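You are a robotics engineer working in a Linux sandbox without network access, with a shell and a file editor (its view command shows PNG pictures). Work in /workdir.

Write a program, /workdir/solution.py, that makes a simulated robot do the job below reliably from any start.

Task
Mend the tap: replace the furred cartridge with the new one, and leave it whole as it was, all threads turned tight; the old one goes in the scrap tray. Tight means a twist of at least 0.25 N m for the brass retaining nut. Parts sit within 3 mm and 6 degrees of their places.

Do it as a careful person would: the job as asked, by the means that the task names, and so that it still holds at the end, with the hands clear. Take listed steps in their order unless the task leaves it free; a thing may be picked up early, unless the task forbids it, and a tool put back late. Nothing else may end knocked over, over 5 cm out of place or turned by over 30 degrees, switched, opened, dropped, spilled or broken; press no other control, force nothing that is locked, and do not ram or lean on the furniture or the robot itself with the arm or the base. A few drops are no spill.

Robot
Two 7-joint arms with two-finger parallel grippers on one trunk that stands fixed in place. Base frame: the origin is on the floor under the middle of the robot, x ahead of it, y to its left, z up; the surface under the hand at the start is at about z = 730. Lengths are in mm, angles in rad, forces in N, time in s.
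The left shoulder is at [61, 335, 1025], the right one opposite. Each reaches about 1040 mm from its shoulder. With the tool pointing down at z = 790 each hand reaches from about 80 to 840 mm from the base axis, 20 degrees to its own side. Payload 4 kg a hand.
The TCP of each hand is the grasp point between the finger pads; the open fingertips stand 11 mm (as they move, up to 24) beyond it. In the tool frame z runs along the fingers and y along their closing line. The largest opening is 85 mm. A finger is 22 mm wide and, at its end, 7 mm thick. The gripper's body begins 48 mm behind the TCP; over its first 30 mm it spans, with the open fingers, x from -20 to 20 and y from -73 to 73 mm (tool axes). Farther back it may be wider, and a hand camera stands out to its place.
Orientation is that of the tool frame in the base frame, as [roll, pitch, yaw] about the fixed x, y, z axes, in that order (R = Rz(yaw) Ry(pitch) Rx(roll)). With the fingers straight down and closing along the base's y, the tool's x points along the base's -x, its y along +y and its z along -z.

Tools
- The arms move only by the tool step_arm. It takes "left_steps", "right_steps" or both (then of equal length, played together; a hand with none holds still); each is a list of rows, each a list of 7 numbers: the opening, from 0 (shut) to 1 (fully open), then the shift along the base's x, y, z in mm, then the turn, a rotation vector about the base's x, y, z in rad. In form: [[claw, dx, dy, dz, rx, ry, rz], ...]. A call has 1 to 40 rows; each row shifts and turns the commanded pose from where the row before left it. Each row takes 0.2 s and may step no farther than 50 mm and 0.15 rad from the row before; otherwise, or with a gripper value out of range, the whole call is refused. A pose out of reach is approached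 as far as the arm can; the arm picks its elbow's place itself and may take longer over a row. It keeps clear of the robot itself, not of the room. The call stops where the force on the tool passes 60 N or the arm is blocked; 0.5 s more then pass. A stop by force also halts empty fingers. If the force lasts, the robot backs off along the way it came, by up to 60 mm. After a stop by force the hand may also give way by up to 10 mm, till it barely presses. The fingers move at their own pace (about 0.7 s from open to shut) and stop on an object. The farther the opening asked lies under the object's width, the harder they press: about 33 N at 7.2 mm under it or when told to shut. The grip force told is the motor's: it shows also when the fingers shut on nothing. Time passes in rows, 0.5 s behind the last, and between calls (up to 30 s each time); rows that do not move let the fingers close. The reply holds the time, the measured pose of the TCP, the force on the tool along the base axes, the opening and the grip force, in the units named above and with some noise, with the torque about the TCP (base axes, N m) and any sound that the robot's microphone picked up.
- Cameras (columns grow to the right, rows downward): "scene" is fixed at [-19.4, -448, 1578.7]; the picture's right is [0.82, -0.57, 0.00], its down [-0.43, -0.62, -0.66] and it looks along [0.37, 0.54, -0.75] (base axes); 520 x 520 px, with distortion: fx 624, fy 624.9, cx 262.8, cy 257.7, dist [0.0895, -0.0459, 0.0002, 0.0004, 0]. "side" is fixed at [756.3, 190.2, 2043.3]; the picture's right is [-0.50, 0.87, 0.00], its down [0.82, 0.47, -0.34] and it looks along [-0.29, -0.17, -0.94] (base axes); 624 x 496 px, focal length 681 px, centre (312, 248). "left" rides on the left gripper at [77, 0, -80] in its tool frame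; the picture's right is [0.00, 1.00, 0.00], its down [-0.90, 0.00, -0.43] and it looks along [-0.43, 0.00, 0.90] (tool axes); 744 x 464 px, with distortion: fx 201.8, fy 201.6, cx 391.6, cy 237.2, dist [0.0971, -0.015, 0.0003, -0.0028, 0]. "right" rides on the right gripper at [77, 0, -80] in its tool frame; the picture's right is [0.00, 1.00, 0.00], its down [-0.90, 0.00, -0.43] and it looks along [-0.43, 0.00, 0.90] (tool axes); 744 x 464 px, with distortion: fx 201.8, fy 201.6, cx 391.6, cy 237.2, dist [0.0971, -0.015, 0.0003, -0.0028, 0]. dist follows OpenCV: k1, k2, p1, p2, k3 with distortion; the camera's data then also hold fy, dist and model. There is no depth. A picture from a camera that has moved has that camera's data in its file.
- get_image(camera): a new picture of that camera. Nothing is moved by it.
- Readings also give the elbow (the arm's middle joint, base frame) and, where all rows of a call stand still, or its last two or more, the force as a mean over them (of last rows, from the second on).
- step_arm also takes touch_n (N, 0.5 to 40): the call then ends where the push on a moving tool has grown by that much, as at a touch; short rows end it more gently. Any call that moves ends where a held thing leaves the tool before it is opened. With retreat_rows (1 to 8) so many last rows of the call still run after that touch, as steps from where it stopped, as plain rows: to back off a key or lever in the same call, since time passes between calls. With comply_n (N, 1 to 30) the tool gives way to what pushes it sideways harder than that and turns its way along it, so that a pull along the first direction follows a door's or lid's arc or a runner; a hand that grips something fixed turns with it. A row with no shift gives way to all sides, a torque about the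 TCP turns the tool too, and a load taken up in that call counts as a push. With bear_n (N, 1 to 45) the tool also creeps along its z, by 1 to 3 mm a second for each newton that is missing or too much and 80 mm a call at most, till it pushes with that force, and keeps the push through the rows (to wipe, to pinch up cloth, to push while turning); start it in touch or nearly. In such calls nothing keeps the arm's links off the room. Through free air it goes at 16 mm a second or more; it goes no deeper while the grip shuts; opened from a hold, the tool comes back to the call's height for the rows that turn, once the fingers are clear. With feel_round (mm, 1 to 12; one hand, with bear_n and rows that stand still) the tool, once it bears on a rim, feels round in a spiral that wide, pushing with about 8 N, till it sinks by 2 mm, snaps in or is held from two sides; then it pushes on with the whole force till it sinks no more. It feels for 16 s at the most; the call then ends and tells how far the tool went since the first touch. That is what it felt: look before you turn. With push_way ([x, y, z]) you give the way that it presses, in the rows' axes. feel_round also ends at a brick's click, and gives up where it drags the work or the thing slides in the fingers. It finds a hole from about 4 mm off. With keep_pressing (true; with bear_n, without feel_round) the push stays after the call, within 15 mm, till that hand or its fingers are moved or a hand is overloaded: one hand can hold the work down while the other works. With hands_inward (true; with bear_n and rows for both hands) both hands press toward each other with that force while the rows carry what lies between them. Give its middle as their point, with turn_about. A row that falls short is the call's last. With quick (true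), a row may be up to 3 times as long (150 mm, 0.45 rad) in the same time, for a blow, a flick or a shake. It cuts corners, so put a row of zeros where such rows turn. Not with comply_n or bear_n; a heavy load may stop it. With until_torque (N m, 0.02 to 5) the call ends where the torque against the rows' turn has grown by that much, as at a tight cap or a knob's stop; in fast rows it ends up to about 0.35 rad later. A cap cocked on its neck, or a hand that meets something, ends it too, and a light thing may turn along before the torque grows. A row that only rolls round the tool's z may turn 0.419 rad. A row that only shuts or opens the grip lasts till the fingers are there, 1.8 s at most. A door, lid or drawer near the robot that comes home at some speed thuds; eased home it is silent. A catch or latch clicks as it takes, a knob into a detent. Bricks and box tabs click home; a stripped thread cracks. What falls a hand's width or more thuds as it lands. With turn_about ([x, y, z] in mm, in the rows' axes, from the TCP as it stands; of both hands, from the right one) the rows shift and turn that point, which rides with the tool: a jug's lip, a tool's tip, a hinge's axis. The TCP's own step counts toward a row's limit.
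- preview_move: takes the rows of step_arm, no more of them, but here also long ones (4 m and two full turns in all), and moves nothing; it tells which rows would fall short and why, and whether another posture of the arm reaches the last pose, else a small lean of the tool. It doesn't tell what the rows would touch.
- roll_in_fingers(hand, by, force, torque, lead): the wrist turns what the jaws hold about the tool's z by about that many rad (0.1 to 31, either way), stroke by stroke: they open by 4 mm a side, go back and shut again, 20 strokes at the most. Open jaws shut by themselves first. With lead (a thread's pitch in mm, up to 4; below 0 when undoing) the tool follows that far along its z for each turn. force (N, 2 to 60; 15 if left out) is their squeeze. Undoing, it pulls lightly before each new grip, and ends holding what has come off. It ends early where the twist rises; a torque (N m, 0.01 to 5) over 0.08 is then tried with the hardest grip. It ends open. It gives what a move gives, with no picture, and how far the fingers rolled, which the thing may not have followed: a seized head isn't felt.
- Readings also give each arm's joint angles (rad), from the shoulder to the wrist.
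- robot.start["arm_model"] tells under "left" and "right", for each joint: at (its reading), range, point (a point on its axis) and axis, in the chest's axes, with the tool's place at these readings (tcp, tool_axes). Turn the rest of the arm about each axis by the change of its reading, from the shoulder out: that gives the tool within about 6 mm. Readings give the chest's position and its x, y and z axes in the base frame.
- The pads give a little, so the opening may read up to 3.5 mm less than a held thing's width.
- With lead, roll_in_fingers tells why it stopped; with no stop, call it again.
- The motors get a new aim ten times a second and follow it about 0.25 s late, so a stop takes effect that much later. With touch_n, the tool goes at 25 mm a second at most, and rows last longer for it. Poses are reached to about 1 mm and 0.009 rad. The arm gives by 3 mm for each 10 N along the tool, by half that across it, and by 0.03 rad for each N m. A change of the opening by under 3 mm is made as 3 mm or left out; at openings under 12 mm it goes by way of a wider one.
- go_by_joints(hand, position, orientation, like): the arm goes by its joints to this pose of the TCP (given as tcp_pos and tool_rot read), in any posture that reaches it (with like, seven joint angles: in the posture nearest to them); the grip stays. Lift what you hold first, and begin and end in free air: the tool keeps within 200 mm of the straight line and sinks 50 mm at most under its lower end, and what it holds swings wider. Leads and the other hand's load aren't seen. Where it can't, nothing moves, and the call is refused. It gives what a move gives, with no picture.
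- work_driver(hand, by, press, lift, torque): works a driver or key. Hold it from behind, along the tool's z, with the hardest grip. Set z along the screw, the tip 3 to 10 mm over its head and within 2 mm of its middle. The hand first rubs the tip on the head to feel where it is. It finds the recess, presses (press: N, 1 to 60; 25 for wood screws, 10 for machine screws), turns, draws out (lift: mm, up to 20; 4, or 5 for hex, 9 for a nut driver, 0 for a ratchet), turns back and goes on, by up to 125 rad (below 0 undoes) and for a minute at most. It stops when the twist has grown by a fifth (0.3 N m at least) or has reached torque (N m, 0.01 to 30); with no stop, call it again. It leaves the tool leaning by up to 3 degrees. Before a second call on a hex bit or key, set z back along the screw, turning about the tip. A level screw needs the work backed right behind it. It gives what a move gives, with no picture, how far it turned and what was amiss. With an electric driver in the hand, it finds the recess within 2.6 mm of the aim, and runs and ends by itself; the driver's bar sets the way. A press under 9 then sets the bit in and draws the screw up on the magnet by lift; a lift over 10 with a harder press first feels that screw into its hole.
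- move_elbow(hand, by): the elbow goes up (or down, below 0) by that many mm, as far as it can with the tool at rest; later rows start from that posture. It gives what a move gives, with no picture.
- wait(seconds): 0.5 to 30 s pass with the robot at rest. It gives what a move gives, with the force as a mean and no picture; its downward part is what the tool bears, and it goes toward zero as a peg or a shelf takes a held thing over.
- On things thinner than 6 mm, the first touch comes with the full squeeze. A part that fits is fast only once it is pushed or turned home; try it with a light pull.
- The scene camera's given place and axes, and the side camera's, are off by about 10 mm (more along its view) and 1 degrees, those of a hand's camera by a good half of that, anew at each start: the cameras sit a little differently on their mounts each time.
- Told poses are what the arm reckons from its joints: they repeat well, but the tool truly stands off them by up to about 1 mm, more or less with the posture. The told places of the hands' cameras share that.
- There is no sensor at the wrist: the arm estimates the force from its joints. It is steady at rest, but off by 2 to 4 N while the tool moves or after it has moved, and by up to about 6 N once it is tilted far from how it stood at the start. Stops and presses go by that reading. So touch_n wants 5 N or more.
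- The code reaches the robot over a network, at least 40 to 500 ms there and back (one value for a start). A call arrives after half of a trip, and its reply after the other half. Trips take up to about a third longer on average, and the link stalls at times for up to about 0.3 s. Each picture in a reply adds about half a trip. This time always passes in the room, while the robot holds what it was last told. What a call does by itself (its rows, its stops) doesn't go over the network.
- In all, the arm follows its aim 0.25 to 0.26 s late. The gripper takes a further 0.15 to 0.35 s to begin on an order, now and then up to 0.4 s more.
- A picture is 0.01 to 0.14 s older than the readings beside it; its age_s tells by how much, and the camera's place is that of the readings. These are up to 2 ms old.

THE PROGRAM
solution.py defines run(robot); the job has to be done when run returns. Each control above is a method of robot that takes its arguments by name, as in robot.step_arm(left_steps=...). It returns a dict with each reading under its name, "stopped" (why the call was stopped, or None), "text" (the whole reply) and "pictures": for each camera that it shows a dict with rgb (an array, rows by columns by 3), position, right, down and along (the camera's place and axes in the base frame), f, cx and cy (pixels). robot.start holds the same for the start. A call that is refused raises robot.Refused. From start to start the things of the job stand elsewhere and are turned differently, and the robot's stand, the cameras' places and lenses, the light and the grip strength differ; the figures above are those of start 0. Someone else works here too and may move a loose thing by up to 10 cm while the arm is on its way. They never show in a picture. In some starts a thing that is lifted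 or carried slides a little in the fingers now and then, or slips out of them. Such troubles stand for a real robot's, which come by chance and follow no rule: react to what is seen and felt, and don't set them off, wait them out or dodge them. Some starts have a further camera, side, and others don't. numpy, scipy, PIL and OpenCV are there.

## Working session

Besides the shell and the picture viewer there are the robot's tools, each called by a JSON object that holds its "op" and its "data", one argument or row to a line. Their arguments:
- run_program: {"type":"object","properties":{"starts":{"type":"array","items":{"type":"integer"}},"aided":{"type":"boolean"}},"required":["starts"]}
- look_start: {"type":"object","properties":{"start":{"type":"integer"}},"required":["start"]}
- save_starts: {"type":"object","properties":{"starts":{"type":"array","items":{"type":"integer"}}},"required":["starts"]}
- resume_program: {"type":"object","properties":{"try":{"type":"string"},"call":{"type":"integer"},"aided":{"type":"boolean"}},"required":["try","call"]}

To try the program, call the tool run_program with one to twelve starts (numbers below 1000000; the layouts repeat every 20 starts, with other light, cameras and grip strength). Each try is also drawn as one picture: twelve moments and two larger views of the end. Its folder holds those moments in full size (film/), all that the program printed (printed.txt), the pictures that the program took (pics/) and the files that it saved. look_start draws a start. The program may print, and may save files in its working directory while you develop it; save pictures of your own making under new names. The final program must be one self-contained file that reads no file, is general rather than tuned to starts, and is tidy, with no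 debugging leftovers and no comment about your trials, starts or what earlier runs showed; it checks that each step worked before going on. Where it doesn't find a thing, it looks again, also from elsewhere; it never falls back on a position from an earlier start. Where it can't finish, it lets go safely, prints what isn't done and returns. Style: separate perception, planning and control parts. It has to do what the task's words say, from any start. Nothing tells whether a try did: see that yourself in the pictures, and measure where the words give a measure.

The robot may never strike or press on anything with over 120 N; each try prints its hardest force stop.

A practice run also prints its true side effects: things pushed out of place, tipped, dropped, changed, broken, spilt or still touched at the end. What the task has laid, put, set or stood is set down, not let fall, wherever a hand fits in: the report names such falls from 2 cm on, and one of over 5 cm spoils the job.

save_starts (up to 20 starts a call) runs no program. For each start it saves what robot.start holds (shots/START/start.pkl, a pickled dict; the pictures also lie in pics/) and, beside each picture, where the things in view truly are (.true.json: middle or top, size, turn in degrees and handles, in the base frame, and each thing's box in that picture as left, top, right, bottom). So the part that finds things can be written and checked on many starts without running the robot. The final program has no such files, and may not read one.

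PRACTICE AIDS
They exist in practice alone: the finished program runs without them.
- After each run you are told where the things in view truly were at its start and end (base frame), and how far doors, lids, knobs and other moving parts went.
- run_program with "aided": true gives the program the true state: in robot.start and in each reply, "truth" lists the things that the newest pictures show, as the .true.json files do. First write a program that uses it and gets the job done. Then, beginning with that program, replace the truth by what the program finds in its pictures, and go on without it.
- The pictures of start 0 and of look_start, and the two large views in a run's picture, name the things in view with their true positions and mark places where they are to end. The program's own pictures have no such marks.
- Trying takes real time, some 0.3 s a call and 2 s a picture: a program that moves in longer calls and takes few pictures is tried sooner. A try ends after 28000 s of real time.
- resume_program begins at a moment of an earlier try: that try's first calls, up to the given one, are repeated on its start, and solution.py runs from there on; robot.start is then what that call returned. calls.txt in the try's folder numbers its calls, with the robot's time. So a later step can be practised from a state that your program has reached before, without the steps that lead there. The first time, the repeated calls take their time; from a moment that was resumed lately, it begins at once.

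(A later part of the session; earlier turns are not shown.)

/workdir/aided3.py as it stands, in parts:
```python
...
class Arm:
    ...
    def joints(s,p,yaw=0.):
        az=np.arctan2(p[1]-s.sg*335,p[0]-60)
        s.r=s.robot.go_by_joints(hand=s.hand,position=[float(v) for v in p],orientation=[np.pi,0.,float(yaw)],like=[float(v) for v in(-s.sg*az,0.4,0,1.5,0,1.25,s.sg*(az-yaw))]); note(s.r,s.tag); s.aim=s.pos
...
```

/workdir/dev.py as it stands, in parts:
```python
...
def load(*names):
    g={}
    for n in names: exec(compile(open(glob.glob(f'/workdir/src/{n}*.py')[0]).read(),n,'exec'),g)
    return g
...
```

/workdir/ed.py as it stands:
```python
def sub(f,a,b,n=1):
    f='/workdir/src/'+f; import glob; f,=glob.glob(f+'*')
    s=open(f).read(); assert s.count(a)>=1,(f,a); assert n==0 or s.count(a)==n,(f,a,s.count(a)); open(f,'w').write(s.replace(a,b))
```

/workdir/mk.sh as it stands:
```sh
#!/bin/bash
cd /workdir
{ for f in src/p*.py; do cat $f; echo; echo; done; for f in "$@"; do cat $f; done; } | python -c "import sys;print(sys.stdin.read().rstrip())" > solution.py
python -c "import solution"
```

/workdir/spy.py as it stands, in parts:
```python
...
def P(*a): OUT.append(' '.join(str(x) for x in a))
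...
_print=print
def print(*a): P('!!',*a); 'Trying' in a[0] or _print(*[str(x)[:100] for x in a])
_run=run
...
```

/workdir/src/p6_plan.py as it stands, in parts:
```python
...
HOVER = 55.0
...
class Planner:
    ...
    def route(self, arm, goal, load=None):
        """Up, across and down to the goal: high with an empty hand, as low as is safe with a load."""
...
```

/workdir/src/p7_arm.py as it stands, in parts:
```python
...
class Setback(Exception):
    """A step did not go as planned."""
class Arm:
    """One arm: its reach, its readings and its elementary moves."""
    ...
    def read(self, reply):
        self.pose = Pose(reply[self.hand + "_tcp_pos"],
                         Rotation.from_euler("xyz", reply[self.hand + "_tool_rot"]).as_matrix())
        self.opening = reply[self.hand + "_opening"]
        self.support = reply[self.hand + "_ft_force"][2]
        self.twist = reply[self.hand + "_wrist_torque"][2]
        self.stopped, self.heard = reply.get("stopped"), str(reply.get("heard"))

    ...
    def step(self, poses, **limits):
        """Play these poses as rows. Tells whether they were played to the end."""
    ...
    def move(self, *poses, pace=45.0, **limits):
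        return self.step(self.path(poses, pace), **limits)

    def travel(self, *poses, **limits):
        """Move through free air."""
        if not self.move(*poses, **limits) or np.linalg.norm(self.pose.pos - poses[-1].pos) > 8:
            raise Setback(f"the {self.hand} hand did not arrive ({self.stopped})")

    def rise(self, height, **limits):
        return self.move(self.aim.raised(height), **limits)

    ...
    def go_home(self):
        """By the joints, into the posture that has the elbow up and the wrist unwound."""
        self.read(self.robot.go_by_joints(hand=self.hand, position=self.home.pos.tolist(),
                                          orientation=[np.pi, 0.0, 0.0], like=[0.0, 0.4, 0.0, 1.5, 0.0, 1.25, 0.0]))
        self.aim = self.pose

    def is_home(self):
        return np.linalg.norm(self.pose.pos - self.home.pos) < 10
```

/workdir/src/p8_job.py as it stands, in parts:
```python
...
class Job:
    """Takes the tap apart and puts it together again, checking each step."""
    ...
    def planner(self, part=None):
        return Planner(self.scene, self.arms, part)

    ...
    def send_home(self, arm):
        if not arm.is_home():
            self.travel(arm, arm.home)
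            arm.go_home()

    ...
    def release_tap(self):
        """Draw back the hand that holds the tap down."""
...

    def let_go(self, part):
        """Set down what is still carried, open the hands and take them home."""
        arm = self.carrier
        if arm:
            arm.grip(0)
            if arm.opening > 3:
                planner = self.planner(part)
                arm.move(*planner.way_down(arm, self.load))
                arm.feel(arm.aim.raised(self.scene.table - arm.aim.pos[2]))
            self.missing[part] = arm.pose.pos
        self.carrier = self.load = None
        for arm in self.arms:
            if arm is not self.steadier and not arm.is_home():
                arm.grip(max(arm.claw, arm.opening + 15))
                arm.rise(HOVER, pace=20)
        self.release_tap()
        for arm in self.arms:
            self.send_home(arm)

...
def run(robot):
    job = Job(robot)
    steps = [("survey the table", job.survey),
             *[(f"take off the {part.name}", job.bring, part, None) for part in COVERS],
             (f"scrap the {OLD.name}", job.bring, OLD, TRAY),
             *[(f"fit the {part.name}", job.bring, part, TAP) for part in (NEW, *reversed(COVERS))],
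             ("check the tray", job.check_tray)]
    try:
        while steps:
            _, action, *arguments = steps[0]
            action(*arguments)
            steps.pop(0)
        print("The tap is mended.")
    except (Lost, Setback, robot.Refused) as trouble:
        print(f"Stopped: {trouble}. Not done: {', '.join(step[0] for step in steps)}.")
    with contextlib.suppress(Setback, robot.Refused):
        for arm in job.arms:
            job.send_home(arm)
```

```bash
cd /workdir && grep -n -A22 '#243 ' runs/038_start142/out.txt | cut -c1-220; sed -n 1,253p src/p5*
```

```text
279:  #243 t413 advance/set_down/open_hand r [505.4, -384.9, 799.2] F [-2.5, -1.1, 1.2] Tz 0.21 op 42.4   
280-  #244 t414 advance/set_down/open_hand r [504.9, -384.5, 854.6] F [-0.7, -1.2, 0.1] Tz -0.1 op 42.4   
281-  #245 pic34 advance/look/picture
282-* follow furred cartridge True m0.46(e0.46 w0.45 c0.76 s1.00) err [-0.2  0.2  0.5] tilt 0/0 0s
283-  #246 t417 advance/approach/choose/send_home/travel r [490.8, -353.1, 1012.0] F [-0.2, -2.4, 0.2] Tz -0.24 op 42.4   REACH
284-!! Trying again: the right hand did not arrive (None)
285-  #247 t418 let_go r [490.8, -353.1, 1012.0] F [-0.2, -2.3, 0.4] Tz -0.24 op 57.6   
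286-  #248 t420 let_go r [490.5, -353.2, 1067.2] F [-1.7, -0.7, 0.8] Tz -0.02 op 57.6   
287-  #249 t421 let_go/send_home/travel r [489.6, -350.4, 1074.0] F [-1.2, -1.3, -0.7] Tz -0.17 op 57.6   REACH
288-  #250 t422 advance/approach/choose/send_home/travel r [489.7, -349.0, 1077.3] F [-0.2, -1.6, -0.2] Tz -0.1 op 57.6   REACH
289-!! Trying again: the right hand did not arrive (None)
290-  #251 t424 let_go r [489.6, -349.1, 1077.3] F [-0.4, -1.6, -0.1] Tz -0.1 op 72.4   
291-  #252 t425 let_go r [489.6, -349.1, 1132.2] F [-1.1, -2.3, -0.4] Tz -0.02 op 72.4   
292-  #253 t426 let_go/send_home/travel r [489.8, -347.8, 1132.2] F [-0.4, -3.5, -0.6] Tz -0.06 op 72.4   REACH
293-  #254 t428 advance/approach/choose/send_home/travel r [489.3, -346.1, 1132.1] F [-1.6, -3.3, -0.1] Tz 0.01 op 72.4   REACH
294-!! Trying again: the right hand did not arrive (None)
295-  #255 t429 let_go r [489.2, -346.2, 1132.0] F [-1.5, -3.2, 0.0] Tz 0.03 op 85.2   
296-  #256 t430 let_go r [488.9, -345.9, 1187.6] F [-1.7, -1.1, 0.5] Tz -0.06 op 85.2   
297-  #257 t432 let_go/send_home/travel r [488.2, -339.6, 1177.2] F [0.3, -2.2, 1.6] Tz -0.09 op 85.2   REACH
298-  #258 t434 advance/approach/choose/send_home/travel r [487.4, -336.5, 1172.0] F [-0.3, -3.2, 1.4] Tz 0.04 op 85.2   REACH
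299-!! Trying again: the right hand did not arrive (None)
300-  #259 t434 let_go r [487.3, -336.7, 1172.1] F [-0.5, -3.1, 1.5] Tz 0.03 op 85.2   
301-  #260 t436 let_go r [487.4, -337.3, 1227.5] F [0.4, -0.6, -1.4] Tz -0.11 op 85.2   
# ======================================================================================================================
# Perception: the scene
# ======================================================================================================================

CELL = 3.0
MAP = level_grid(np.arange(60, 960, CELL), np.arange(-780, 780, CELL), 0.0)

LIKELY, SURE = 0.18, 0.25   # the merit that a match needs to be looked into, and to be believed where it is expected


def certain(thing):
    """The merit that an unexpected match needs: much else is grey, and olive stands out little from wood."""
    return {"grey": 0.36, "olive": 0.26}.get(thing.colour, 0.31)


def cells(points):
    """The indices of the map's cells under these points."""
    index = np.round((points[..., :2] - MAP[0, 0, :2]) / CELL).astype(int)
    return tuple(np.moveaxis(np.clip(index, 0, np.array(MAP.shape[:2]) - 1), -1, 0))


def disc(radius):
    return cv2.getStructuringElement(cv2.MORPH_ELLIPSE, (2 * round(radius / CELL) + 1,) * 2)


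def peaks(strength, spacing, least):
    """The places of a map's highest values, the highest first, no nearer to each other than `spacing`."""
    strength = strength.copy()
    while strength.max() > least:
        row, column = np.unravel_index(strength.argmax(), strength.shape)
        yield MAP[row, column]
        cv2.circle(strength, (int(column), int(row)), int(spacing / CELL), least, -1)


class HandCamera:
    """A hand's camera. How it sits on its mount is found from the wide open fingers in its pictures."""

    NOMINAL = Pose([76.6, 0, -79.8], np.array([[0, 1, 0], [-0.9025, 0, -0.4307], [-0.4307, 0, 0.9025]]).T)

    def __init__(self, pictures, tool, table):
        """`tool` is the pose at which the first picture was taken, which has to show the table."""
        views, axes = [View(picture, self.NOMINAL) for picture in pictures], self.NOMINAL.rot.T
        rough = fit(finger_edges(), views, [], shifts(18, axes), 0.5)
        fine = fit(rough.body, views, [], shifts(1.2, axes) + turns(0.03, axes), 0.04)
        self.mount, self.trusted = fine.body.pose.inverse() @ self.NOMINAL, fine.edges > 0.55
        view = View(pictures[0], tool @ self.mount)
        points = level_grid(np.arange(330, 600, 8.0), np.arange(-450, 450, 8.0), table)
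        self.wood = np.median(view.sample(view.rgb, points)[view.shows(points, [])], 0)

    def view(self, picture, hands):
        """`hands` are the bodies of the camera's own hand and of any other that may be in the way."""
        return View(picture, hands[0].pose @ self.mount, self.wood, hands)


class Scene:
    """What is where, as far as it has been seen."""

    def __init__(self):
        self.table = 730.0
        self.bodies = {}
        self.mounted = [OLD, *reversed(COVERS)]
        self.bare = self.top = self.tall = np.zeros(MAP.shape[:2], np.uint8)

    def others(self, thing):
        left_out = [TAP, *self.mounted] if thing is TAP else [thing]
        return [body for other, body in self.bodies.items() if other not in left_out]

    def seat(self, part):
        return self.bodies[TAP].pose.raised(part.seat)

    def model(self, thing):
        return self.with_parts(TAP.shape) if thing is TAP else thing.shape

    def with_parts(self, solid):
        return Body(solid, *[part.shape.at(Pose(UP * part.seat)) for part in self.mounted])

    def note(self, thing, pose):
        self.bodies[thing] = thing.shape.at(pose)
        if thing is TAP:
            self.bodies.update({part: part.shape.at(self.seat(part)) for part in self.mounted})

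    def forget(self, part):
        self.bodies.pop(part, None)
        self.mounted = [other for other in self.mounted if other is not part]

    def map_table(self, views):
        """Where the bare table shows in any of the views, and how far its top reaches."""
        wood = np.max([smooth(view.sample(view.layer("wood"), MAP + UP * self.table), 1.5) for view in views], 0)
        bare = cv2.morphologyEx((wood > 0.5).astype(np.uint8), cv2.MORPH_OPEN, disc(9))
        outline = max(cv2.findContours(bare, cv2.RETR_EXTERNAL, cv2.CHAIN_APPROX_SIMPLE)[0], key=cv2.contourArea)
        self.top = cv2.fillConvexPoly(np.zeros_like(bare), cv2.convexHull(outline), 1)
        self.bare = cv2.morphologyEx(bare, cv2.MORPH_CLOSE, disc(9)) * self.top

    def map_background(self):
        """Whatever hides the table behind the tap counts as tall, and is left alone."""
        behind = MAP[..., 0] > self.bodies[TAP].pose.pos[0] + 110
        self.tall = cv2.morphologyEx((1 - self.bare) * behind, cv2.MORPH_OPEN, disc(30))
        self.top = self.top * (1 - self.tall)

    def inland(self, margin):
        """A map of the table's top without a margin along its edges."""
        return cv2.erode(self.top, disc(margin))

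    def haunts(self, thing):
        """A map of where the thing is looked for; the floor beyond the edge might pass for a grey one."""
        return self.inland(15) if thing.colour == "grey" else cv2.dilate(self.top, disc(6))

    def relief(self, bodies):
        """A map of the height of the table with these bodies on it."""
        heights = np.full(MAP.shape[:2], self.table, np.float32)
        for body in bodies:
            skin = body.skin()
            window = tuple(slice(*ends) for ends in cells(np.array([skin.min(0) - CELL, skin.max(0) + 2 * CELL])))
            points = MAP[window] + UP * skin[:, 2].max()
            for _ in range(25):
                points[..., 2] -= np.maximum(body.distance(points) - 1.5, 0)
            heights[window] = np.maximum(heights[window], (points[..., 2] - 1.5) * (body.distance(points) < 2))
        return heights

    def ground(self, thing):
        """A map of the surfaces that the thing may be lying on."""
        bases = [body for base, body in self.bodies.items() if base in (TRAY, BOARD) and thing.seat]
        if thing.seat and TAP in self.bodies:
            bases.append(Body(SLAB).at(self.bodies[TAP].pose))
        return self.relief(bases)

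    def guesses(self, thing, views, near, reach):
        """The thing in each way of resting at each place where its colour shows."""
        shape, ground, cover = self.model(thing), self.ground(thing), self.others(thing)
        points, size = MAP + UP * (ground[..., None] + shape.middle()[2]), np.ptp(shape.points[:, 1])
        strength = 0
        for view in views:
            found = view.sample(view.layer(thing.colour), points) * self.haunts(thing)
            found *= (found > 0.2) & (np.linalg.norm(MAP - near * [1, 1, 0], axis=-1) < reach + size)
            found[found > 0] *= view.shows(points[found > 0], cover)
            strength = strength + smooth(found, size / 5 / CELL)
        most = 6 if not thing.seat else 150 if thing.colour == "grey" else 25
        for seed in first(most, peaks(strength, max(20, size / 2), 0.12)):
            yield [shape.at(Pose(rot=rot)).stood(seed + UP * ground[cells(seed)]) for rot in thing.rests()]

    def weeded(self, thing, views):
        """The views without the edges of the other things on the table, which might pass for this thing's."""
        return [view.without([body for body in self.others(thing) if body in self.others(TAP)]) for view in views]

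    def search(self, thing, views, near=np.zeros(3), reach=np.inf):
        """The matches that the views bear out best, the best first."""
        cover, leeway = self.others(thing), max(12, np.ptp(thing.shape.points[:, 1]) / 4)
        views, rough = self.weeded(thing, views), []
        for guesses in self.guesses(thing, views, near, reach):
            rough += best_first([fit(guess, views, cover, shifts(leeway), leeway / 4) for guess in guesses])[:4]
        rough = best_first(rough)[:20 if thing.seat else 8]
        fine = [self.refine(thing, match.body, views, leeway / 2, 0.3) for match in rough]
        if thing.seat and np.linalg.norm((self.seat(thing).pos - near)[:2]) < reach:
            fine += [self.threaded(thing, views, height) for height in np.arange(0, 155 - thing.seat, 12)]
        return best_first(match for match in fine if self.haunts(thing)[cells(match.body.middle())])

    def threaded(self, part, views, height):
        """Fit a part that is on the tap's axis, about that high above its seat."""
        body = part.shape.at(self.seat(part).raised(height))
        return fit(body, views, self.others(part), shifts(5, [UP]) + turns(0.2) * part.symmetry)

    def refine(self, thing, body, views, leeway, angle):
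        """Fit a resting thing's place and heading."""
        headed = thing.symmetry or np.sin(body.tilt()) > 0.1
        return fit(body, views, self.others(thing), shifts(leeway) + turns(angle) * bool(headed))

    def follow(self, thing, view):
        """Fit a thing anew near where it was, or farther off if it was moved. Tells whether the view shows it."""
        body = self.model(thing).at(self.bodies[thing].pose)
        match = self.refine(thing, body, [view], 7, 0.12)
        if match.merit < SURE:
            match = best_first([match] + self.search(thing, [view], body.middle(), 120))[0]
            if match.merit < certain(thing):
                return False
        if thing is TAP:
            match = fit(self.with_parts(COLUMN).at(match.body.pose), [view], [], shifts(2.5), 0.05)
        self.note(thing, match.body.pose)
        return True

    def spot(self, thing, views):
        """Note the thing where the views show it best. Tells whether they show it."""
        matches = [match for match in self.search(thing, views) if match.merit > LIKELY]
        if matches:
            self.note(thing, matches[0].body.pose)
        return bool(matches)

    def suspects(self, thing, view):
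        """A few bodies at different places that deserve a closer look."""
        bodies = []
        for match in self.search(thing, [view]):
            apart = all(np.linalg.norm(match.body.middle() - body.middle()) > 30 for body in bodies)
            if match.merit > LIKELY and apart:
                bodies.append(match.body)
        return bodies[:3]

    def examine(self, thing, views, near):
        """Note the thing if close views show it near that place, however it may lean. Tells whether they do."""
        resting, views = self.search(thing, views, near, 15), self.weeded(thing, views)
        starts = {round(match.body.tilt()): match.body for match in reversed(resting) if thing.seat}
        freedoms = shifts(7, np.eye(3)) + turns(0.45, np.eye(3)[:2])
        askew = [self.refine(thing, fit(body, views, self.others(thing), freedoms).body, views, 2, 0.1)
                 for body in starts.values()]
        best = max(resting + askew, key=lambda match: match.merit * (1 if match in resting else 0.8), default=None)
        if not best or best.merit < certain(thing):
            return False
        self.note(thing, self.settled(thing, best.body.pose) if thing.seat else best.body.pose)
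        return True

    def settled(self, part, pose):
        """The pose as it has to be: a ring has no underside, and a part about at its seat sits on the tap's axis."""
        seat = self.seat(part)
        if part in RINGS and pose.rot[2, 2] < 0:
            pose = pose @ Pose(UP * part.height(), FLIP)
        if np.linalg.norm(pose.pos - seat.pos) > 8 or pose.rot[2, 2] < 0.97:
            return pose
        height = np.clip(pose.pos[2] - seat.pos[2], 0, part.proud)
        return Pose(seat.pos + UP * height, turn(UP * heading(pose.rot[:, 0])))

    def is_seated(self, part, view):
        """Whether the view shows the part at the height and heading of its seat."""
        match = self.threaded(part, [view], 0)
        off = self.seat(part).inverse() @ match.body.pose
        return match.merit > SURE and abs(off.pos[2]) < 2.8 and abs(heading(off.rot[:, 0])) < 0.07

    def is_scrapped(self, part):
        inside = self.bodies[TRAY].pose.inward(self.bodies[part].middle())
        return np.all(np.abs(inside) < [55, 45, 50])

    def is_fast(self, part):
        """Whether the part sits where it may be snapped or screwed on."""
        return part.proud > 0 and np.linalg.norm(self.bodies[part].pose.pos - self.seat(part).pos) < 7

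    def is_on_tap(self, body):
        return np.linalg.norm((body.pose.pos - self.bodies[TAP].pose.pos)[:2]) < 20

    def way_out(self, body):
        """How far a part has to rise to be clear of the tap, or of what else it rests on."""
        tap = self.model(TAP).at(self.bodies[TAP].pose)
        return 15 + self.is_on_tap(body) * max(0, tap.skin()[:, 2].max() - body.skin()[:, 2].min())

    def held(self, part, body, view, hand):
        """Fit a carried part: it stays as it was gripped, unless it is plainly seen to have sunk or swung."""
        across, closing, _ = hand.rot.T
        spin = turns(0.1, [body.pose.rot[:, 2]]) * part.symmetry
        kept = fit(body, [view], [], shifts(0.8, [UP]), 0.05)
        sunk = best_first(fit(body.moved(Pose(-UP * depth)), [view], [], shifts(3, [UP]), 0.05)
                          for depth in range(4, 30, 6))[0]
        swung = []
        for start in (kept.body, sunk.body):
            swing = 0.3 * np.r_[np.cross(closing, start.middle() - hand.outward(UP * 12)), closing]
            swung.append(fit(start, [view], [], shifts(3, [UP]) + shifts(1, [across]) + [swing] + spin, 0.05))
        best = sunk if sunk.merit > kept.merit + 0.04 else kept
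        return max(best, *swung, key=lambda match: match.merit - 0.08 * (match is not best))
```

```bash
cd /workdir && cat src/p4*; sed -n 60,196p src/p2*; cat res.py cfg.py hook.py; cat st.py mv.sh
```

```text
# ======================================================================================================================
# Perception: the things of the job
# ======================================================================================================================

UPRIGHT, LYING, UPSIDE_DOWN = (0, 0), (np.pi / 2, 0), (np.pi, 0)


@dataclass(eq=False)
class Thing:
    """What is known beforehand of a thing. Its frame stands on its foot, z along its axis."""
    name: str
    shape: Body
    colour: str
    symmetry: int = 0           # how often a full turn about z shows it the same; 0 for a round thing
    tilts: tuple = (UPRIGHT,)   # roll and pitch at which it may come to rest
    seat: float = 0.0           # the height of its foot in the whole tap
    grips: tuple = ()           # where to take it, standing and lying: height above its foot, width
    proud: float = 0.0          # how far it stands above its seat until it is pressed or screwed home

    def height(self):
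        return self.shape.points[:, 2].max()

    def rests(self):
        """A choice of the ways it may be turned at rest."""
        for tilt in self.tilts:
            span = 2 * np.pi / self.symmetry if self.symmetry else 2 * np.pi if tilt == LYING else 0.1
            yield from (Rotation.from_euler("xyz", [*tilt, yaw]).as_matrix() for yaw in np.arange(0, span, np.pi / 6))


def ring(name, colour, inner, outer, height, seat):
    shape = Lathe((inner, 0, colour), (outer, 0, colour), (outer, height, colour), (inner, height, colour))
    return Thing(name, Body(shape), colour, 0, (UPRIGHT, LYING), seat, ((height / 2, 2 * outer),))


def cartridge(name, body, neck, spindle):
    shape = Lathe((0, 0, body), (14.2, 0, body), (17.5, 3, neck), (17.5, 9.5, body), (17.5, 36.4, body),
                  (16.5, 37.2, body), (11, 37.2, neck), (11, 59.8, neck), (9.6, 61, neck), (4.8, 61, spindle),
                  (4.8, 78.2, spindle), (3.8, 79, spindle), (0, 79, None))
    return Thing(name, Body(shape), body, 0, (UPRIGHT, LYING), 72, ((49.5, 22), (20, 35)))


ANY_WAY = (UPRIGHT, LYING, UPSIDE_DOWN)
LEVER = Thing("lever", Body(
    Lathe((5, 0, "grey"), (18.5, 0, "grey"), (18.5, 19.5, "grey"), (16, 23.5, "grey"), (0, 23.5, None),
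          (0, 14, None), (5, 14, None)),
    Body(Block((-82, -15), (-9, 9), (-3, 3), "grey")).at(Pose(UP * 14.8, turn([0, 0.1, 0])))),
    "grey", 1, (UPRIGHT, (np.pi / 2, -0.12), (-np.pi / 2, -0.12), (np.pi, 0.03)), 138, ((11, 38),), 1.5)
LEVER_HANDLE = (-42, 17, 18)    # where to take its handle: along it, height above its foot, width
DOME = Thing("dome cover", Body(
    Lathe((26.5, 0, None), (29.1, 0, "grey"), (29.1, 34, "grey"), (24.3, 41.7, "grey"), (12.1, 44.1, None),
          (13.1, 42.1, "grey"), (22.8, 38.5, "grey"), (26.5, 31, "grey"))), "grey", 0, ANY_WAY, 92, ((20, 58),), 1.7)
NUT = Thing("retaining nut", Body(
    Lathe((22.5, 0, "brass"), (25, 0, "brass"), (25, 24.5, "brass"), (11.75, 24.5, None),
          (11.75, 21.3, "brass"), (22.5, 21.3, "brass"))), "brass", 0, ANY_WAY, 96, ((13, 50),), 4.6)
LIMITER = ring("limiter ring", "red", 11.9, 15.4, 9, 121)
PRESSURE_RING = ring("pressure ring", "black", 12.1, 17.35, 7.5, 109)
OLD = cartridge("furred cartridge", "olive", "olive", "olive")
NEW = cartridge("new cartridge", "blue", "grey", "brass")
RINGS = (LIMITER, PRESSURE_RING)
COVERS = (LEVER, DOME, LIMITER, NUT, PRESSURE_RING)     # from the top down

SLAB = Block((-74.5, 74.5), (-74.5, 74.5), (0, 20), "speckled")
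COLUMN = Lathe((0, 20, None), (31.5, 20, None), (31.5, 23, None), (28, 23, None), (28, 92, "grey"), (21.5, 92, None),
               (21.5, 105, "brass"), (18.3, 105, None), (18.3, 72, None), (0, 72, None))
SPOUT = Block((-107, -25), (-13, 13), (68, 82), "grey")
TAP = Thing("tap", Body(SLAB, COLUMN, SPOUT), "speckled", 1)
TRAY = Thing("scrap tray", Body(
    Block((-62, 62), (-51.5, 51.5), (0, 4), "grey"),
    *[Block((62 * side, 64.5 * side), (-54, 54), (0, 28)) for side in (-1, 1)],
    *[Block((-64.5, 64.5), (51.5 * side, 54 * side), (0, 28)) for side in (-1, 1)]), "grey", 2)
BOARD = Thing("spares board", Body(Block((-49.5, 49.5), (-49.5, 49.5), (0, 8), "board")), "board", 4)
        return np.concatenate(edges), np.concatenate(ways), np.concatenate(dots), colours


class Block:
    """A box that spans the given ranges of x, y and z; `colour` is that of its top and bottom."""

    def __init__(self, xs, ys, zs, colour=None):
        self.low, self.high = np.sort(np.array([xs, ys, zs], float)).T
        self.colour = colour

    def distance(self, points):
        beyond = np.maximum(self.low - points, points - self.high)
        return np.linalg.norm(np.maximum(beyond, 0), axis=-1) + np.minimum(beyond.max(-1), 0)

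    def crossing(self, starts, ends):
        """The shares of their length at which these lines enter and leave the box."""
        ways = ends - starts + 1e-9
        near, far = (self.low + 0.3 - starts) / ways, (self.high - 0.3 - starts) / ways
        return np.minimum(near, far).max(-1, initial=0), np.maximum(near, far).min(-1, initial=1)

    def hides(self, starts, ends):
        return np.less(*self.crossing(starts, ends))

    def skin(self):
        spans = [np.linspace(a, b, int((b - a) / 10) + 2) for a, b in zip(self.low, self.high)]
        points = np.stack(np.meshgrid(*spans), -1).reshape(-1, 3)
        return points[self.distance(points) > -0.1]

    def marks(self, eye):
        edges, ways = [], []
        for axis, corner in itertools.product(range(3), itertools.product(*zip(self.low, self.high))):
            if corner[axis] == self.low[axis]:
                along = np.arange(1.5, self.high[axis] - self.low[axis] - 1, 2.0)[:, None]
                edges += [corner + along * np.eye(3)[axis]]
                ways += [np.tile(np.eye(3)[axis], (len(along), 1))]
        spans = [np.linspace(a, b, int((b - a) ** 0.5) + 2)[1:-1] for a, b in zip(self.low[:2], self.high[:2])]
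        dots = np.concatenate([level_grid(*spans, z).reshape(-1, 3) for z in (self.low[2], self.high[2])])
        dots = dots if self.colour else NO_POINTS
        return np.concatenate(edges), np.concatenate(ways), dots, [self.colour] * len(dots)


class Wires:
    """Straight edges without a solid."""

    def __init__(self, lines):
        self.lines = lines

    def hides(self, starts, ends):
        return np.zeros(len(starts), bool)

    def skin(self):
        return self.lines.reshape(-1, 3)

    def marks(self, eye):
        edges = [np.linspace(a, b, int(np.linalg.norm(b - a) / 1.5) + 2)[1:-1] for a, b in self.lines]
        ways = [np.tile((b - a) / np.linalg.norm(b - a), (len(line), 1)) for (a, b), line in zip(self.lines, edges)]
        return np.concatenate(edges), np.concatenate(ways), NO_POINTS, []


def circle(radius, height, spacing):
    angles = np.linspace(0, 2 * np.pi, int(2 * np.pi * radius / spacing) + 1, endpoint=False)
    return np.c_[radius * np.cos(angles), radius * np.sin(angles), np.full_like(angles, height)]


def level_grid(xs, ys, height):
    x, y = np.meshgrid(xs, ys, indexing="ij")
    return np.stack([x, y, np.full_like(x, height)], -1)


class Body:
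    """Solids, or other bodies, together at a pose."""

    def __init__(self, *solids):
        self.solids, self.pose = solids, Pose()
        self.points = np.concatenate([solid.skin() for solid in solids])

    def at(self, pose):
        moved = copy.copy(self)
        moved.pose = pose
        return moved

    def moved(self, frame):
        return self.at(frame @ self.pose)

    def stood(self, spot):
        """Shifted to rest on a level surface at that spot."""
        return self.at(self.pose.shifted(spot - [*self.middle()[:2], self.skin()[:, 2].min()]))

    def distance(self, points):
        inner = self.pose.inward(points)
        return np.min([solid.distance(inner) for solid in self.solids], 0)

    def hides(self, starts, ends):
        starts, ends = self.pose.inward(starts), self.pose.inward(ends)
        return np.any([solid.hides(starts, ends) for solid in self.solids], 0)

    def skin(self):
        return self.pose.outward(self.points)

    def middle(self):
        return self.pose.outward(self.points.mean(0))

    def tilt(self):
        return np.arccos(np.clip(self.pose.rot[2, 2], -1, 1))

    def marks(self, eye):
        """Points on edges with their directions, and points on faces with their colours."""
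        shares = [solid.marks(self.pose.inward(eye)) for solid in self.solids]
        edges, ways, dots, colours = (np.concatenate(kind) for kind in zip(*shares))
        return self.pose.outward(edges), ways @ self.pose.rot.T, self.pose.outward(dots), colours


def fingertip(opening):
    """How far the fingertips stand beyond the TCP."""
    return np.sqrt(56.8 ** 2 - (opening / 2 - 5.44) ** 2) - 32.04


@functools.lru_cache
def hand_body(opening):
    """The gripper, its camera and the wrist, in the tool frame."""
    half, tip = opening / 2, fingertip(opening)
    solids = [Block((-20, 20), (-45 - opening / 3, 45 + opening / 3), (-100, -48)),
              Block((-42, 42), (-45, 45), (-330, -75)), Block((-58, -20), (-20, 20), (-100, -58)),
              Block((35, 100), (-16, 16), (-125, -74)), Block((35, 88), (-46, 46), (-185, -140))]
    for side in (-1, 1):
        solids += [Block((-11, 11), (side * half, side * (half + 7)), (tip - 38, tip)),
                   Block((-16, 16), (side * half, side * (half + 24)), (-50, tip - 36))]
    return Body(*solids)


def finger_edges():
    """The edges of the wide open fingers that the hand's camera sees."""
    lines = np.array([[(11, 1.35, -37.5), (11, 1.35, -4)], [(11, 6.45, -37.5), (11, 6.45, -4)],
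                      [(-11, 0, -37.5), (-11, 0, -4)], [(-7, 0, -0.3), (7, 0, -0.3)],
                      [(11, 1.4, -37.5), (11, 6.4, -37.5)], [(11, 0, -3.8), (11, 6.4, -3.8)],
                      [(-11, -0.5, -37.5), (-11, 2.6, -37.5)]]) + [0, OPEN / 2, fingertip(OPEN)]
    return Body(Wires(np.r_[lines, lines * [1, -1, 1]]))

def _run(robot):
    job=Job(robot); job.scene.mounted=MOUNTED; job.survey()
    for p,xyz in PARKED: job.scene.note(p,Pose(np.array(xyz)+[31*(p is LEVER),0,0]))
    for p,xy in LOOSE: job.missing[p]=np.array([*xy,740.])
    try:
        for s in STEPS: job.bring(*s)
        print('done')
    except (Lost,Setback) as e: print(f'Stopped {e}')

MOUNTED=[OLD,PRESSURE_RING,NUT,LIMITER,DOME]; LOOSE=[(LEVER,(525,-30))]; STEPS=[(LEVER,None),(LEVER,TAP)]
PARKED=[]

RNG=[None]; DROPS=[0]
def HOOK(s,n,kw,tag):
    if RNG[0] is None: RNG[0]=np.random.default_rng(int(s.start['pictures']['scene']['rgb'].sum()))
    rng=RNG[0]
    if n!='step_arm' or DROPS[0]>=7: return
    lift=tag.endswith('advance/take') and kw.get('touch_n')==14
    carry=tag.endswith(('set_down/travel','insert/travel'))
    if not(lift and rng.random()<.1 or carry and rng.random()<.36): return
    key=[k for k in kw if k.endswith('_steps')][0]; rows=kw[key]; h=key[:-6]
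    k=int(rng.integers(1,len(rows)+1)); DROPS[0]+=1
    r=s.r.step_arm(**{**kw,key:rows[:k]}); op=r[h+'_opening']
    s.r.step_arm(**{key:[[min(1,(op+8)/85),0,0,0,0,0,0]]})
    r=dict(s.r.step_arm(**{key:[[0,0,0,0,0,0,0]]})); s.n+=2
    r['stopped']='x'*28+'DROPPED by hook'; P('!! DROP',tag,k,len(rows),r[h+'_tcp_pos'],op)
    return r
import re,sys,glob,collections,numpy as np
D=collections.defaultdict(list)
for f in sorted(sum([glob.glob(f'/workdir/runs/{r}*/out.txt') for r in sys.argv[1:]],[])):
    tag=''
    for l in open(f):
        m=re.match(r'\s+#\d+ pic\d+ (\S+)',l)
        if m: tag=[x for x in m[1].split('/') if x not in('look','picture','advance','look_at')]; tag=tag[-1] if tag else 'after'
        m=re.match(r'\* (follow|held|seated|examine|gripped) (.*?) (True|False|m\d).*m(-?[\d.]+)\(e(\S+) w(\S+) c(\S+) s([\d.]+)\)(.*)',l)
        if m:
            e=re.search(r'err \[(.*?)\]',m[9]) or re.search(r'\[(.*?)\]',m[9]); e=[float(x) for x in e[1].split()] if e else [np.nan]*3
            D[m[1],m[2],tag].append([float(m[i]) for i in range(4,9)]+e)
for k,v in sorted(D.items()):
    v=np.array(v); print('%-44s n%-3d m%.2f/%.2f e%.2f w%.2f c%.2f s%.2f'%(' '.join(k),len(v),v[:,0].min(),np.median(v[:,0]),*v[:,1:5].min(0)),'mean',np.round(np.nanmean(v[:,5:],0),1),'max',np.round(np.nanmax(np.abs(v[:,5:]),0),1))
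for f in $(ls /workdir/runs/$1*/out.txt); do python - $f <<'P'
import re,sys
f=sys.argv[1]; prev=''
for l in open(f):
    m=re.match(r'\* held (.*?) m(\S+?)\(.*-> m(\S+?)\(.*moved \[(.*?)\] (\S+)deg (.*)',l)
    if m and (max(abs(float(x)) for x in m[4].split())>1.6 or float(m[5])>2 or float(m[3])<.33): print(f.split('/')[-2],m[1],m[2],m[3],m[4],m[5],m[6])
    if 'left the tool' in l and '#' in l and 'press' not in l: print(f.split('/')[-2],l.strip()[:110])
P
done
```

```bash
cd /workdir && cat > t42.py <<'E'
import pickle,numpy as np,sys,glob
for d in sorted(glob.glob('runs/038*'))[:12]:
    L=pickle.load(open(d+'/log.pkl','rb'))
    out=[]
    last=None
    for i,(tag,r) in enumerate(L):
        if 'right_joint angles' in r:
            if last is not None and tag.startswith('advance/approach') and not last[0].startswith('advance/approach'):
                for h in('left','right'):
                    j=last[1][h+'_joint angles']
                    if abs(j[4])>0.7 or j[5]<0.7: out.append('%s%d(%.1f %.1f)'%(h[0],i,j[4],j[5]))
            last=(tag,r)
    js=np.array([r[h+'_joint angles'] for t,r in L if 'right_joint angles' in r for h in('left','right')])
    print(d[-3:],'min j6 %.2f max j5 %.2f'%(js[:,5].min(),abs(js[:,4]).max()),*out)
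    del L
E
python t42.py
```

```text
132 min j6 -0.38 max j5 1.02 l51(0.7 -0.2) l84(0.6 0.4)
133 min j6 0.20 max j5 2.52 r46(2.4 0.6) r78(1.2 0.4) l120(0.1 0.7) r188(0.6 0.5)
134 min j6 0.17 max j5 2.60 r45(2.5 0.6) r77(1.2 0.4) r94(0.3 0.5) r142(0.5 0.4) r157(0.5 0.6) r313(0.1 0.5)
135 min j6 -1.58 max j5 2.64 r47(0.8 -0.7) r80(0.7 0.4) r159(0.4 0.6) r176(0.4 0.7) l193(2.0 1.3) l219(0.8 1.5)
136 min j6 0.03 max j5 1.70 r42(1.0 0.5) r72(1.0 0.7) r88(0.1 0.6) r135(0.4 0.6) r150(0.4 0.4) r166(0.3 0.6)
137 min j6 -0.66 max j5 1.03 l44(0.7 0.3) l77(0.8 -0.5) l145(-0.6 0.7)
138 min j6 -0.49 max j5 0.95 r46(0.9 -0.3) r79(0.8 -0.0)
139 min j6 0.23 max j5 2.40 r45(2.2 0.8) r76(1.0 0.6) r145(0.5 0.5)
140 min j6 0.04 max j5 2.40 r44(1.1 0.9) r76(2.2 0.6) r93(0.6 0.6) r141(0.4 0.5) r158(0.4 0.7) r173(0.3 0.7) l190(0.0 0.5) l209(0.0 0.6)
141 min j6 -0.48 max j5 0.97 r121(0.8 -0.3) r182(0.5 0.6)
142 min j6 -2.06 max j5 3.07 r45(0.8 -0.6) r76(0.9 -0.5) r91(2.2 -1.0) r175(2.9 -1.3) r199(3.0 -0.5) r214(2.8 -1.2) r229(2.9 -0.8) r233(3.1 -1.4) r237(3.1 -1.6) r241(3.1 -1.8) r245(3.1 -1.9) r249(3.0 -2.1) r253(3.1 -2.1) r257(3.1 -2.1) r261(3.1 -2.1) r265(3.0 -2.0) r269(3.0 -2.1) r273(3.0 -2.1)
143 min j6 -1.56 max j5 2.62 r45(0.9 -0.3) r78(0.7 0.5) r139(0.3 0.6) l189(-0.5 -1.2) l209(-2.6 -1.5)
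```

```bash
cd /workdir && cp -r src src_038 && python - <<'E'
from ed import sub
sub('p7','''        self.stopped, self.heard = reply.get("stopped"), str(reply.get("heard"))
''','''        self.stopped, self.heard = reply.get("stopped"), str(reply.get("heard"))
        self.joints = reply[self.hand + "_joint angles"]
''')
sub('p7','''    def is_home(self):
        return np.linalg.norm(self.pose.pos - self.home.pos) < 10''','''    def is_home(self):
        return np.linalg.norm(self.pose.pos - self.home.pos) < 10 and not self.is_cramped()

    def is_cramped(self):
        """Whether the wrist is flipped over or about to be, which robs it of its range."""
        return abs(self.joints[4]) > 1.3 or self.joints[5] < 0.3''')
sub('p8','''        if not arm.is_home():
            self.travel(arm, arm.home)
            arm.go_home()
''','''        """Along a route as far as the arm gets, and from high up by the joints."""
        if not arm.is_home():
            arm.move(*self.planner().route(arm, arm.home))
            if arm.stopped or not self.is_high(arm):
                raise Setback(f"the {arm.hand} hand does not get clear ({arm.stopped})")
            arm.go_home()

    def is_high(self, arm):
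        return arm.pose.pos[2] > self.scene.table + 260
''')
sub('p8','''                arm.rise(HOVER, pace=20)
        self.release_tap()''','''                if not self.is_high(arm):
                    arm.rise(HOVER, pace=20)
        self.release_tap()''')
sub('p8','''        for thing in sorted(self.missing, key=lambda thing: thing.seat):
''','''        for arm in filter(Arm.is_cramped, self.arms):
            self.send_home(arm)
        for thing in sorted(self.missing, key=lambda thing: thing.seat):
''')
E
cat > res2.py <<'E'

def _run(robot):
    job=Job(robot); arm=job.arms[0]
    _print(arm.joints, arm.is_cramped())
    arm.go_home(); _print(arm.joints, arm.pose.pos, arm.stopped)
E
./mk.sh spy.py res2.py; sed -n 244,250p runs/038_start142/calls.txt | cut -c1-150
```

```text
244 414.0 s step_arm
245 414.2 s get_image
246 417.1 s step_arm
247 418.4 s step_arm
248 419.7 s step_arm
249 421.0 s step_arm
250 422.4 s step_arm
```

```bash
cd /workdir && python - <<'E'
from ed import sub
sub('p8','''    def travel(self, arm, goal, planner=None):
        planner = planner or self.planner()
        arm.travel(*planner.route(arm, goal, self.load if arm is self.carrier else None))
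''','''    def route(self, arm, goal, planner=None):
        return (planner or self.planner()).route(arm, goal, self.load if arm is self.carrier else None)

    def travel(self, arm, goal, planner=None):
        arm.travel(*self.route(arm, goal, planner))
''')
sub('p8','arm.move(*self.planner().route(arm, arm.home))','arm.move(*self.route(arm, arm.home))')
E
./mk.sh spy.py res2.py
```

```text
(no output)
```

{"op": "resume_program", "data": {
  "try": "038_start142",
  "call": 246
}}

```text
start 142: the program ran to its end; ended at 432 s after 1 calls; force stops 0; side effects: none; picture: runs/039_start142/film.png
truly, at the start (base frame, mm): new cartridge middle [367.0, 184.0, 769.0], turned 95.0 degrees; chrome dome cover middle [531.0, -70.0, 845.0], turned -90.0 degrees; chrome tap lever middle [500.0, -70.0, 881.0], turned -90.0 degrees; scrap tray top [505.0, -385.0, 734.0], turned -85.0 degrees; scrap tray middle [505.0, -385.0, 744.0], turned -85.0 degrees; mixer tap body middle [515.0, -70.0, 783.0], turned -90.0 degrees; spares board middle [499.0, 164.0, 734.0], turned -71.0 degrees; mixer tap leaflet middle [817.0, -117.0, 863.0], turned -78.0 degrees
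truly, at the end (base frame, mm): new cartridge middle [367.0, 184.0, 769.0], turned 95.0 degrees; black pressure ring middle [568.0, 68.0, 734.0], turned -90.0 degrees; red limiter ring middle [397.0, -148.0, 734.0], turned -90.0 degrees; brass retaining nut middle [397.0, -256.0, 742.0], turned 56.0 degrees; chrome dome cover middle [633.0, -264.0, 752.0], turned -90.0 degrees; chrome tap lever middle [511.0, -206.0, 743.0], turned -93.0 degrees; furred cartridge middle [506.0, -385.0, 773.0], turned -121.0 degrees; scrap tray top [505.0, -385.0, 734.0], turned -85.0 degrees; scrap tray middle [505.0, -385.0, 744.0], turned -85.0 degrees; spares board middle [499.0, 164.0, 734.0], turned -71.0 degrees; mixer tap body middle [515.0, -70.0, 783.0], turned -90.0 degrees
[0.115, 0.323, 0.239, 1.587, 3.058, -1.241, 3.061] True
[0.009, 0.264, 0.031, 1.44, -0.009, 1.442, 0.023] [ 480.4 -335.3 1079.6] None
```

```bash
cd /workdir && python - <<'E'
from ed import sub
sub('p8','''    except (Lost, Setback, robot.Refused) as trouble:
        print(f"Stopped: {trouble}. Not done: {', '.join(step[0] for step in steps)}.")
    with contextlib.suppress(Setback, robot.Refused):
        for arm in job.arms:
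            job.send_home(arm)''','''    except Exception as trouble:    # whatever ends the job, the hands still have to let go
        print(f"Stopped: {trouble}. Not done: {', '.join(step[0] for step in steps)}.")
    with contextlib.suppress(Setback, robot.Refused):
        job.let_go()''')
sub('p8','def let_go(self, part):','def let_go(self, part=None):')
s=open('spy.py').read()
s=s.replace("def print(*a): P('!!',*a);","def print(*a): P('!!',*a); 'Stopped' in a[0] and P(traceback.format_exc());")
open('spy.py','w').write(s)
E
./mk.sh spy.py; grep -n "def print" spy.py
```

```text
50:def print(*a): P('!!',*a); 'Stopped' in a[0] and P(traceback.format_exc()); 'Trying' in a[0] or _print(*[str(x)[:100] for x in a])
```

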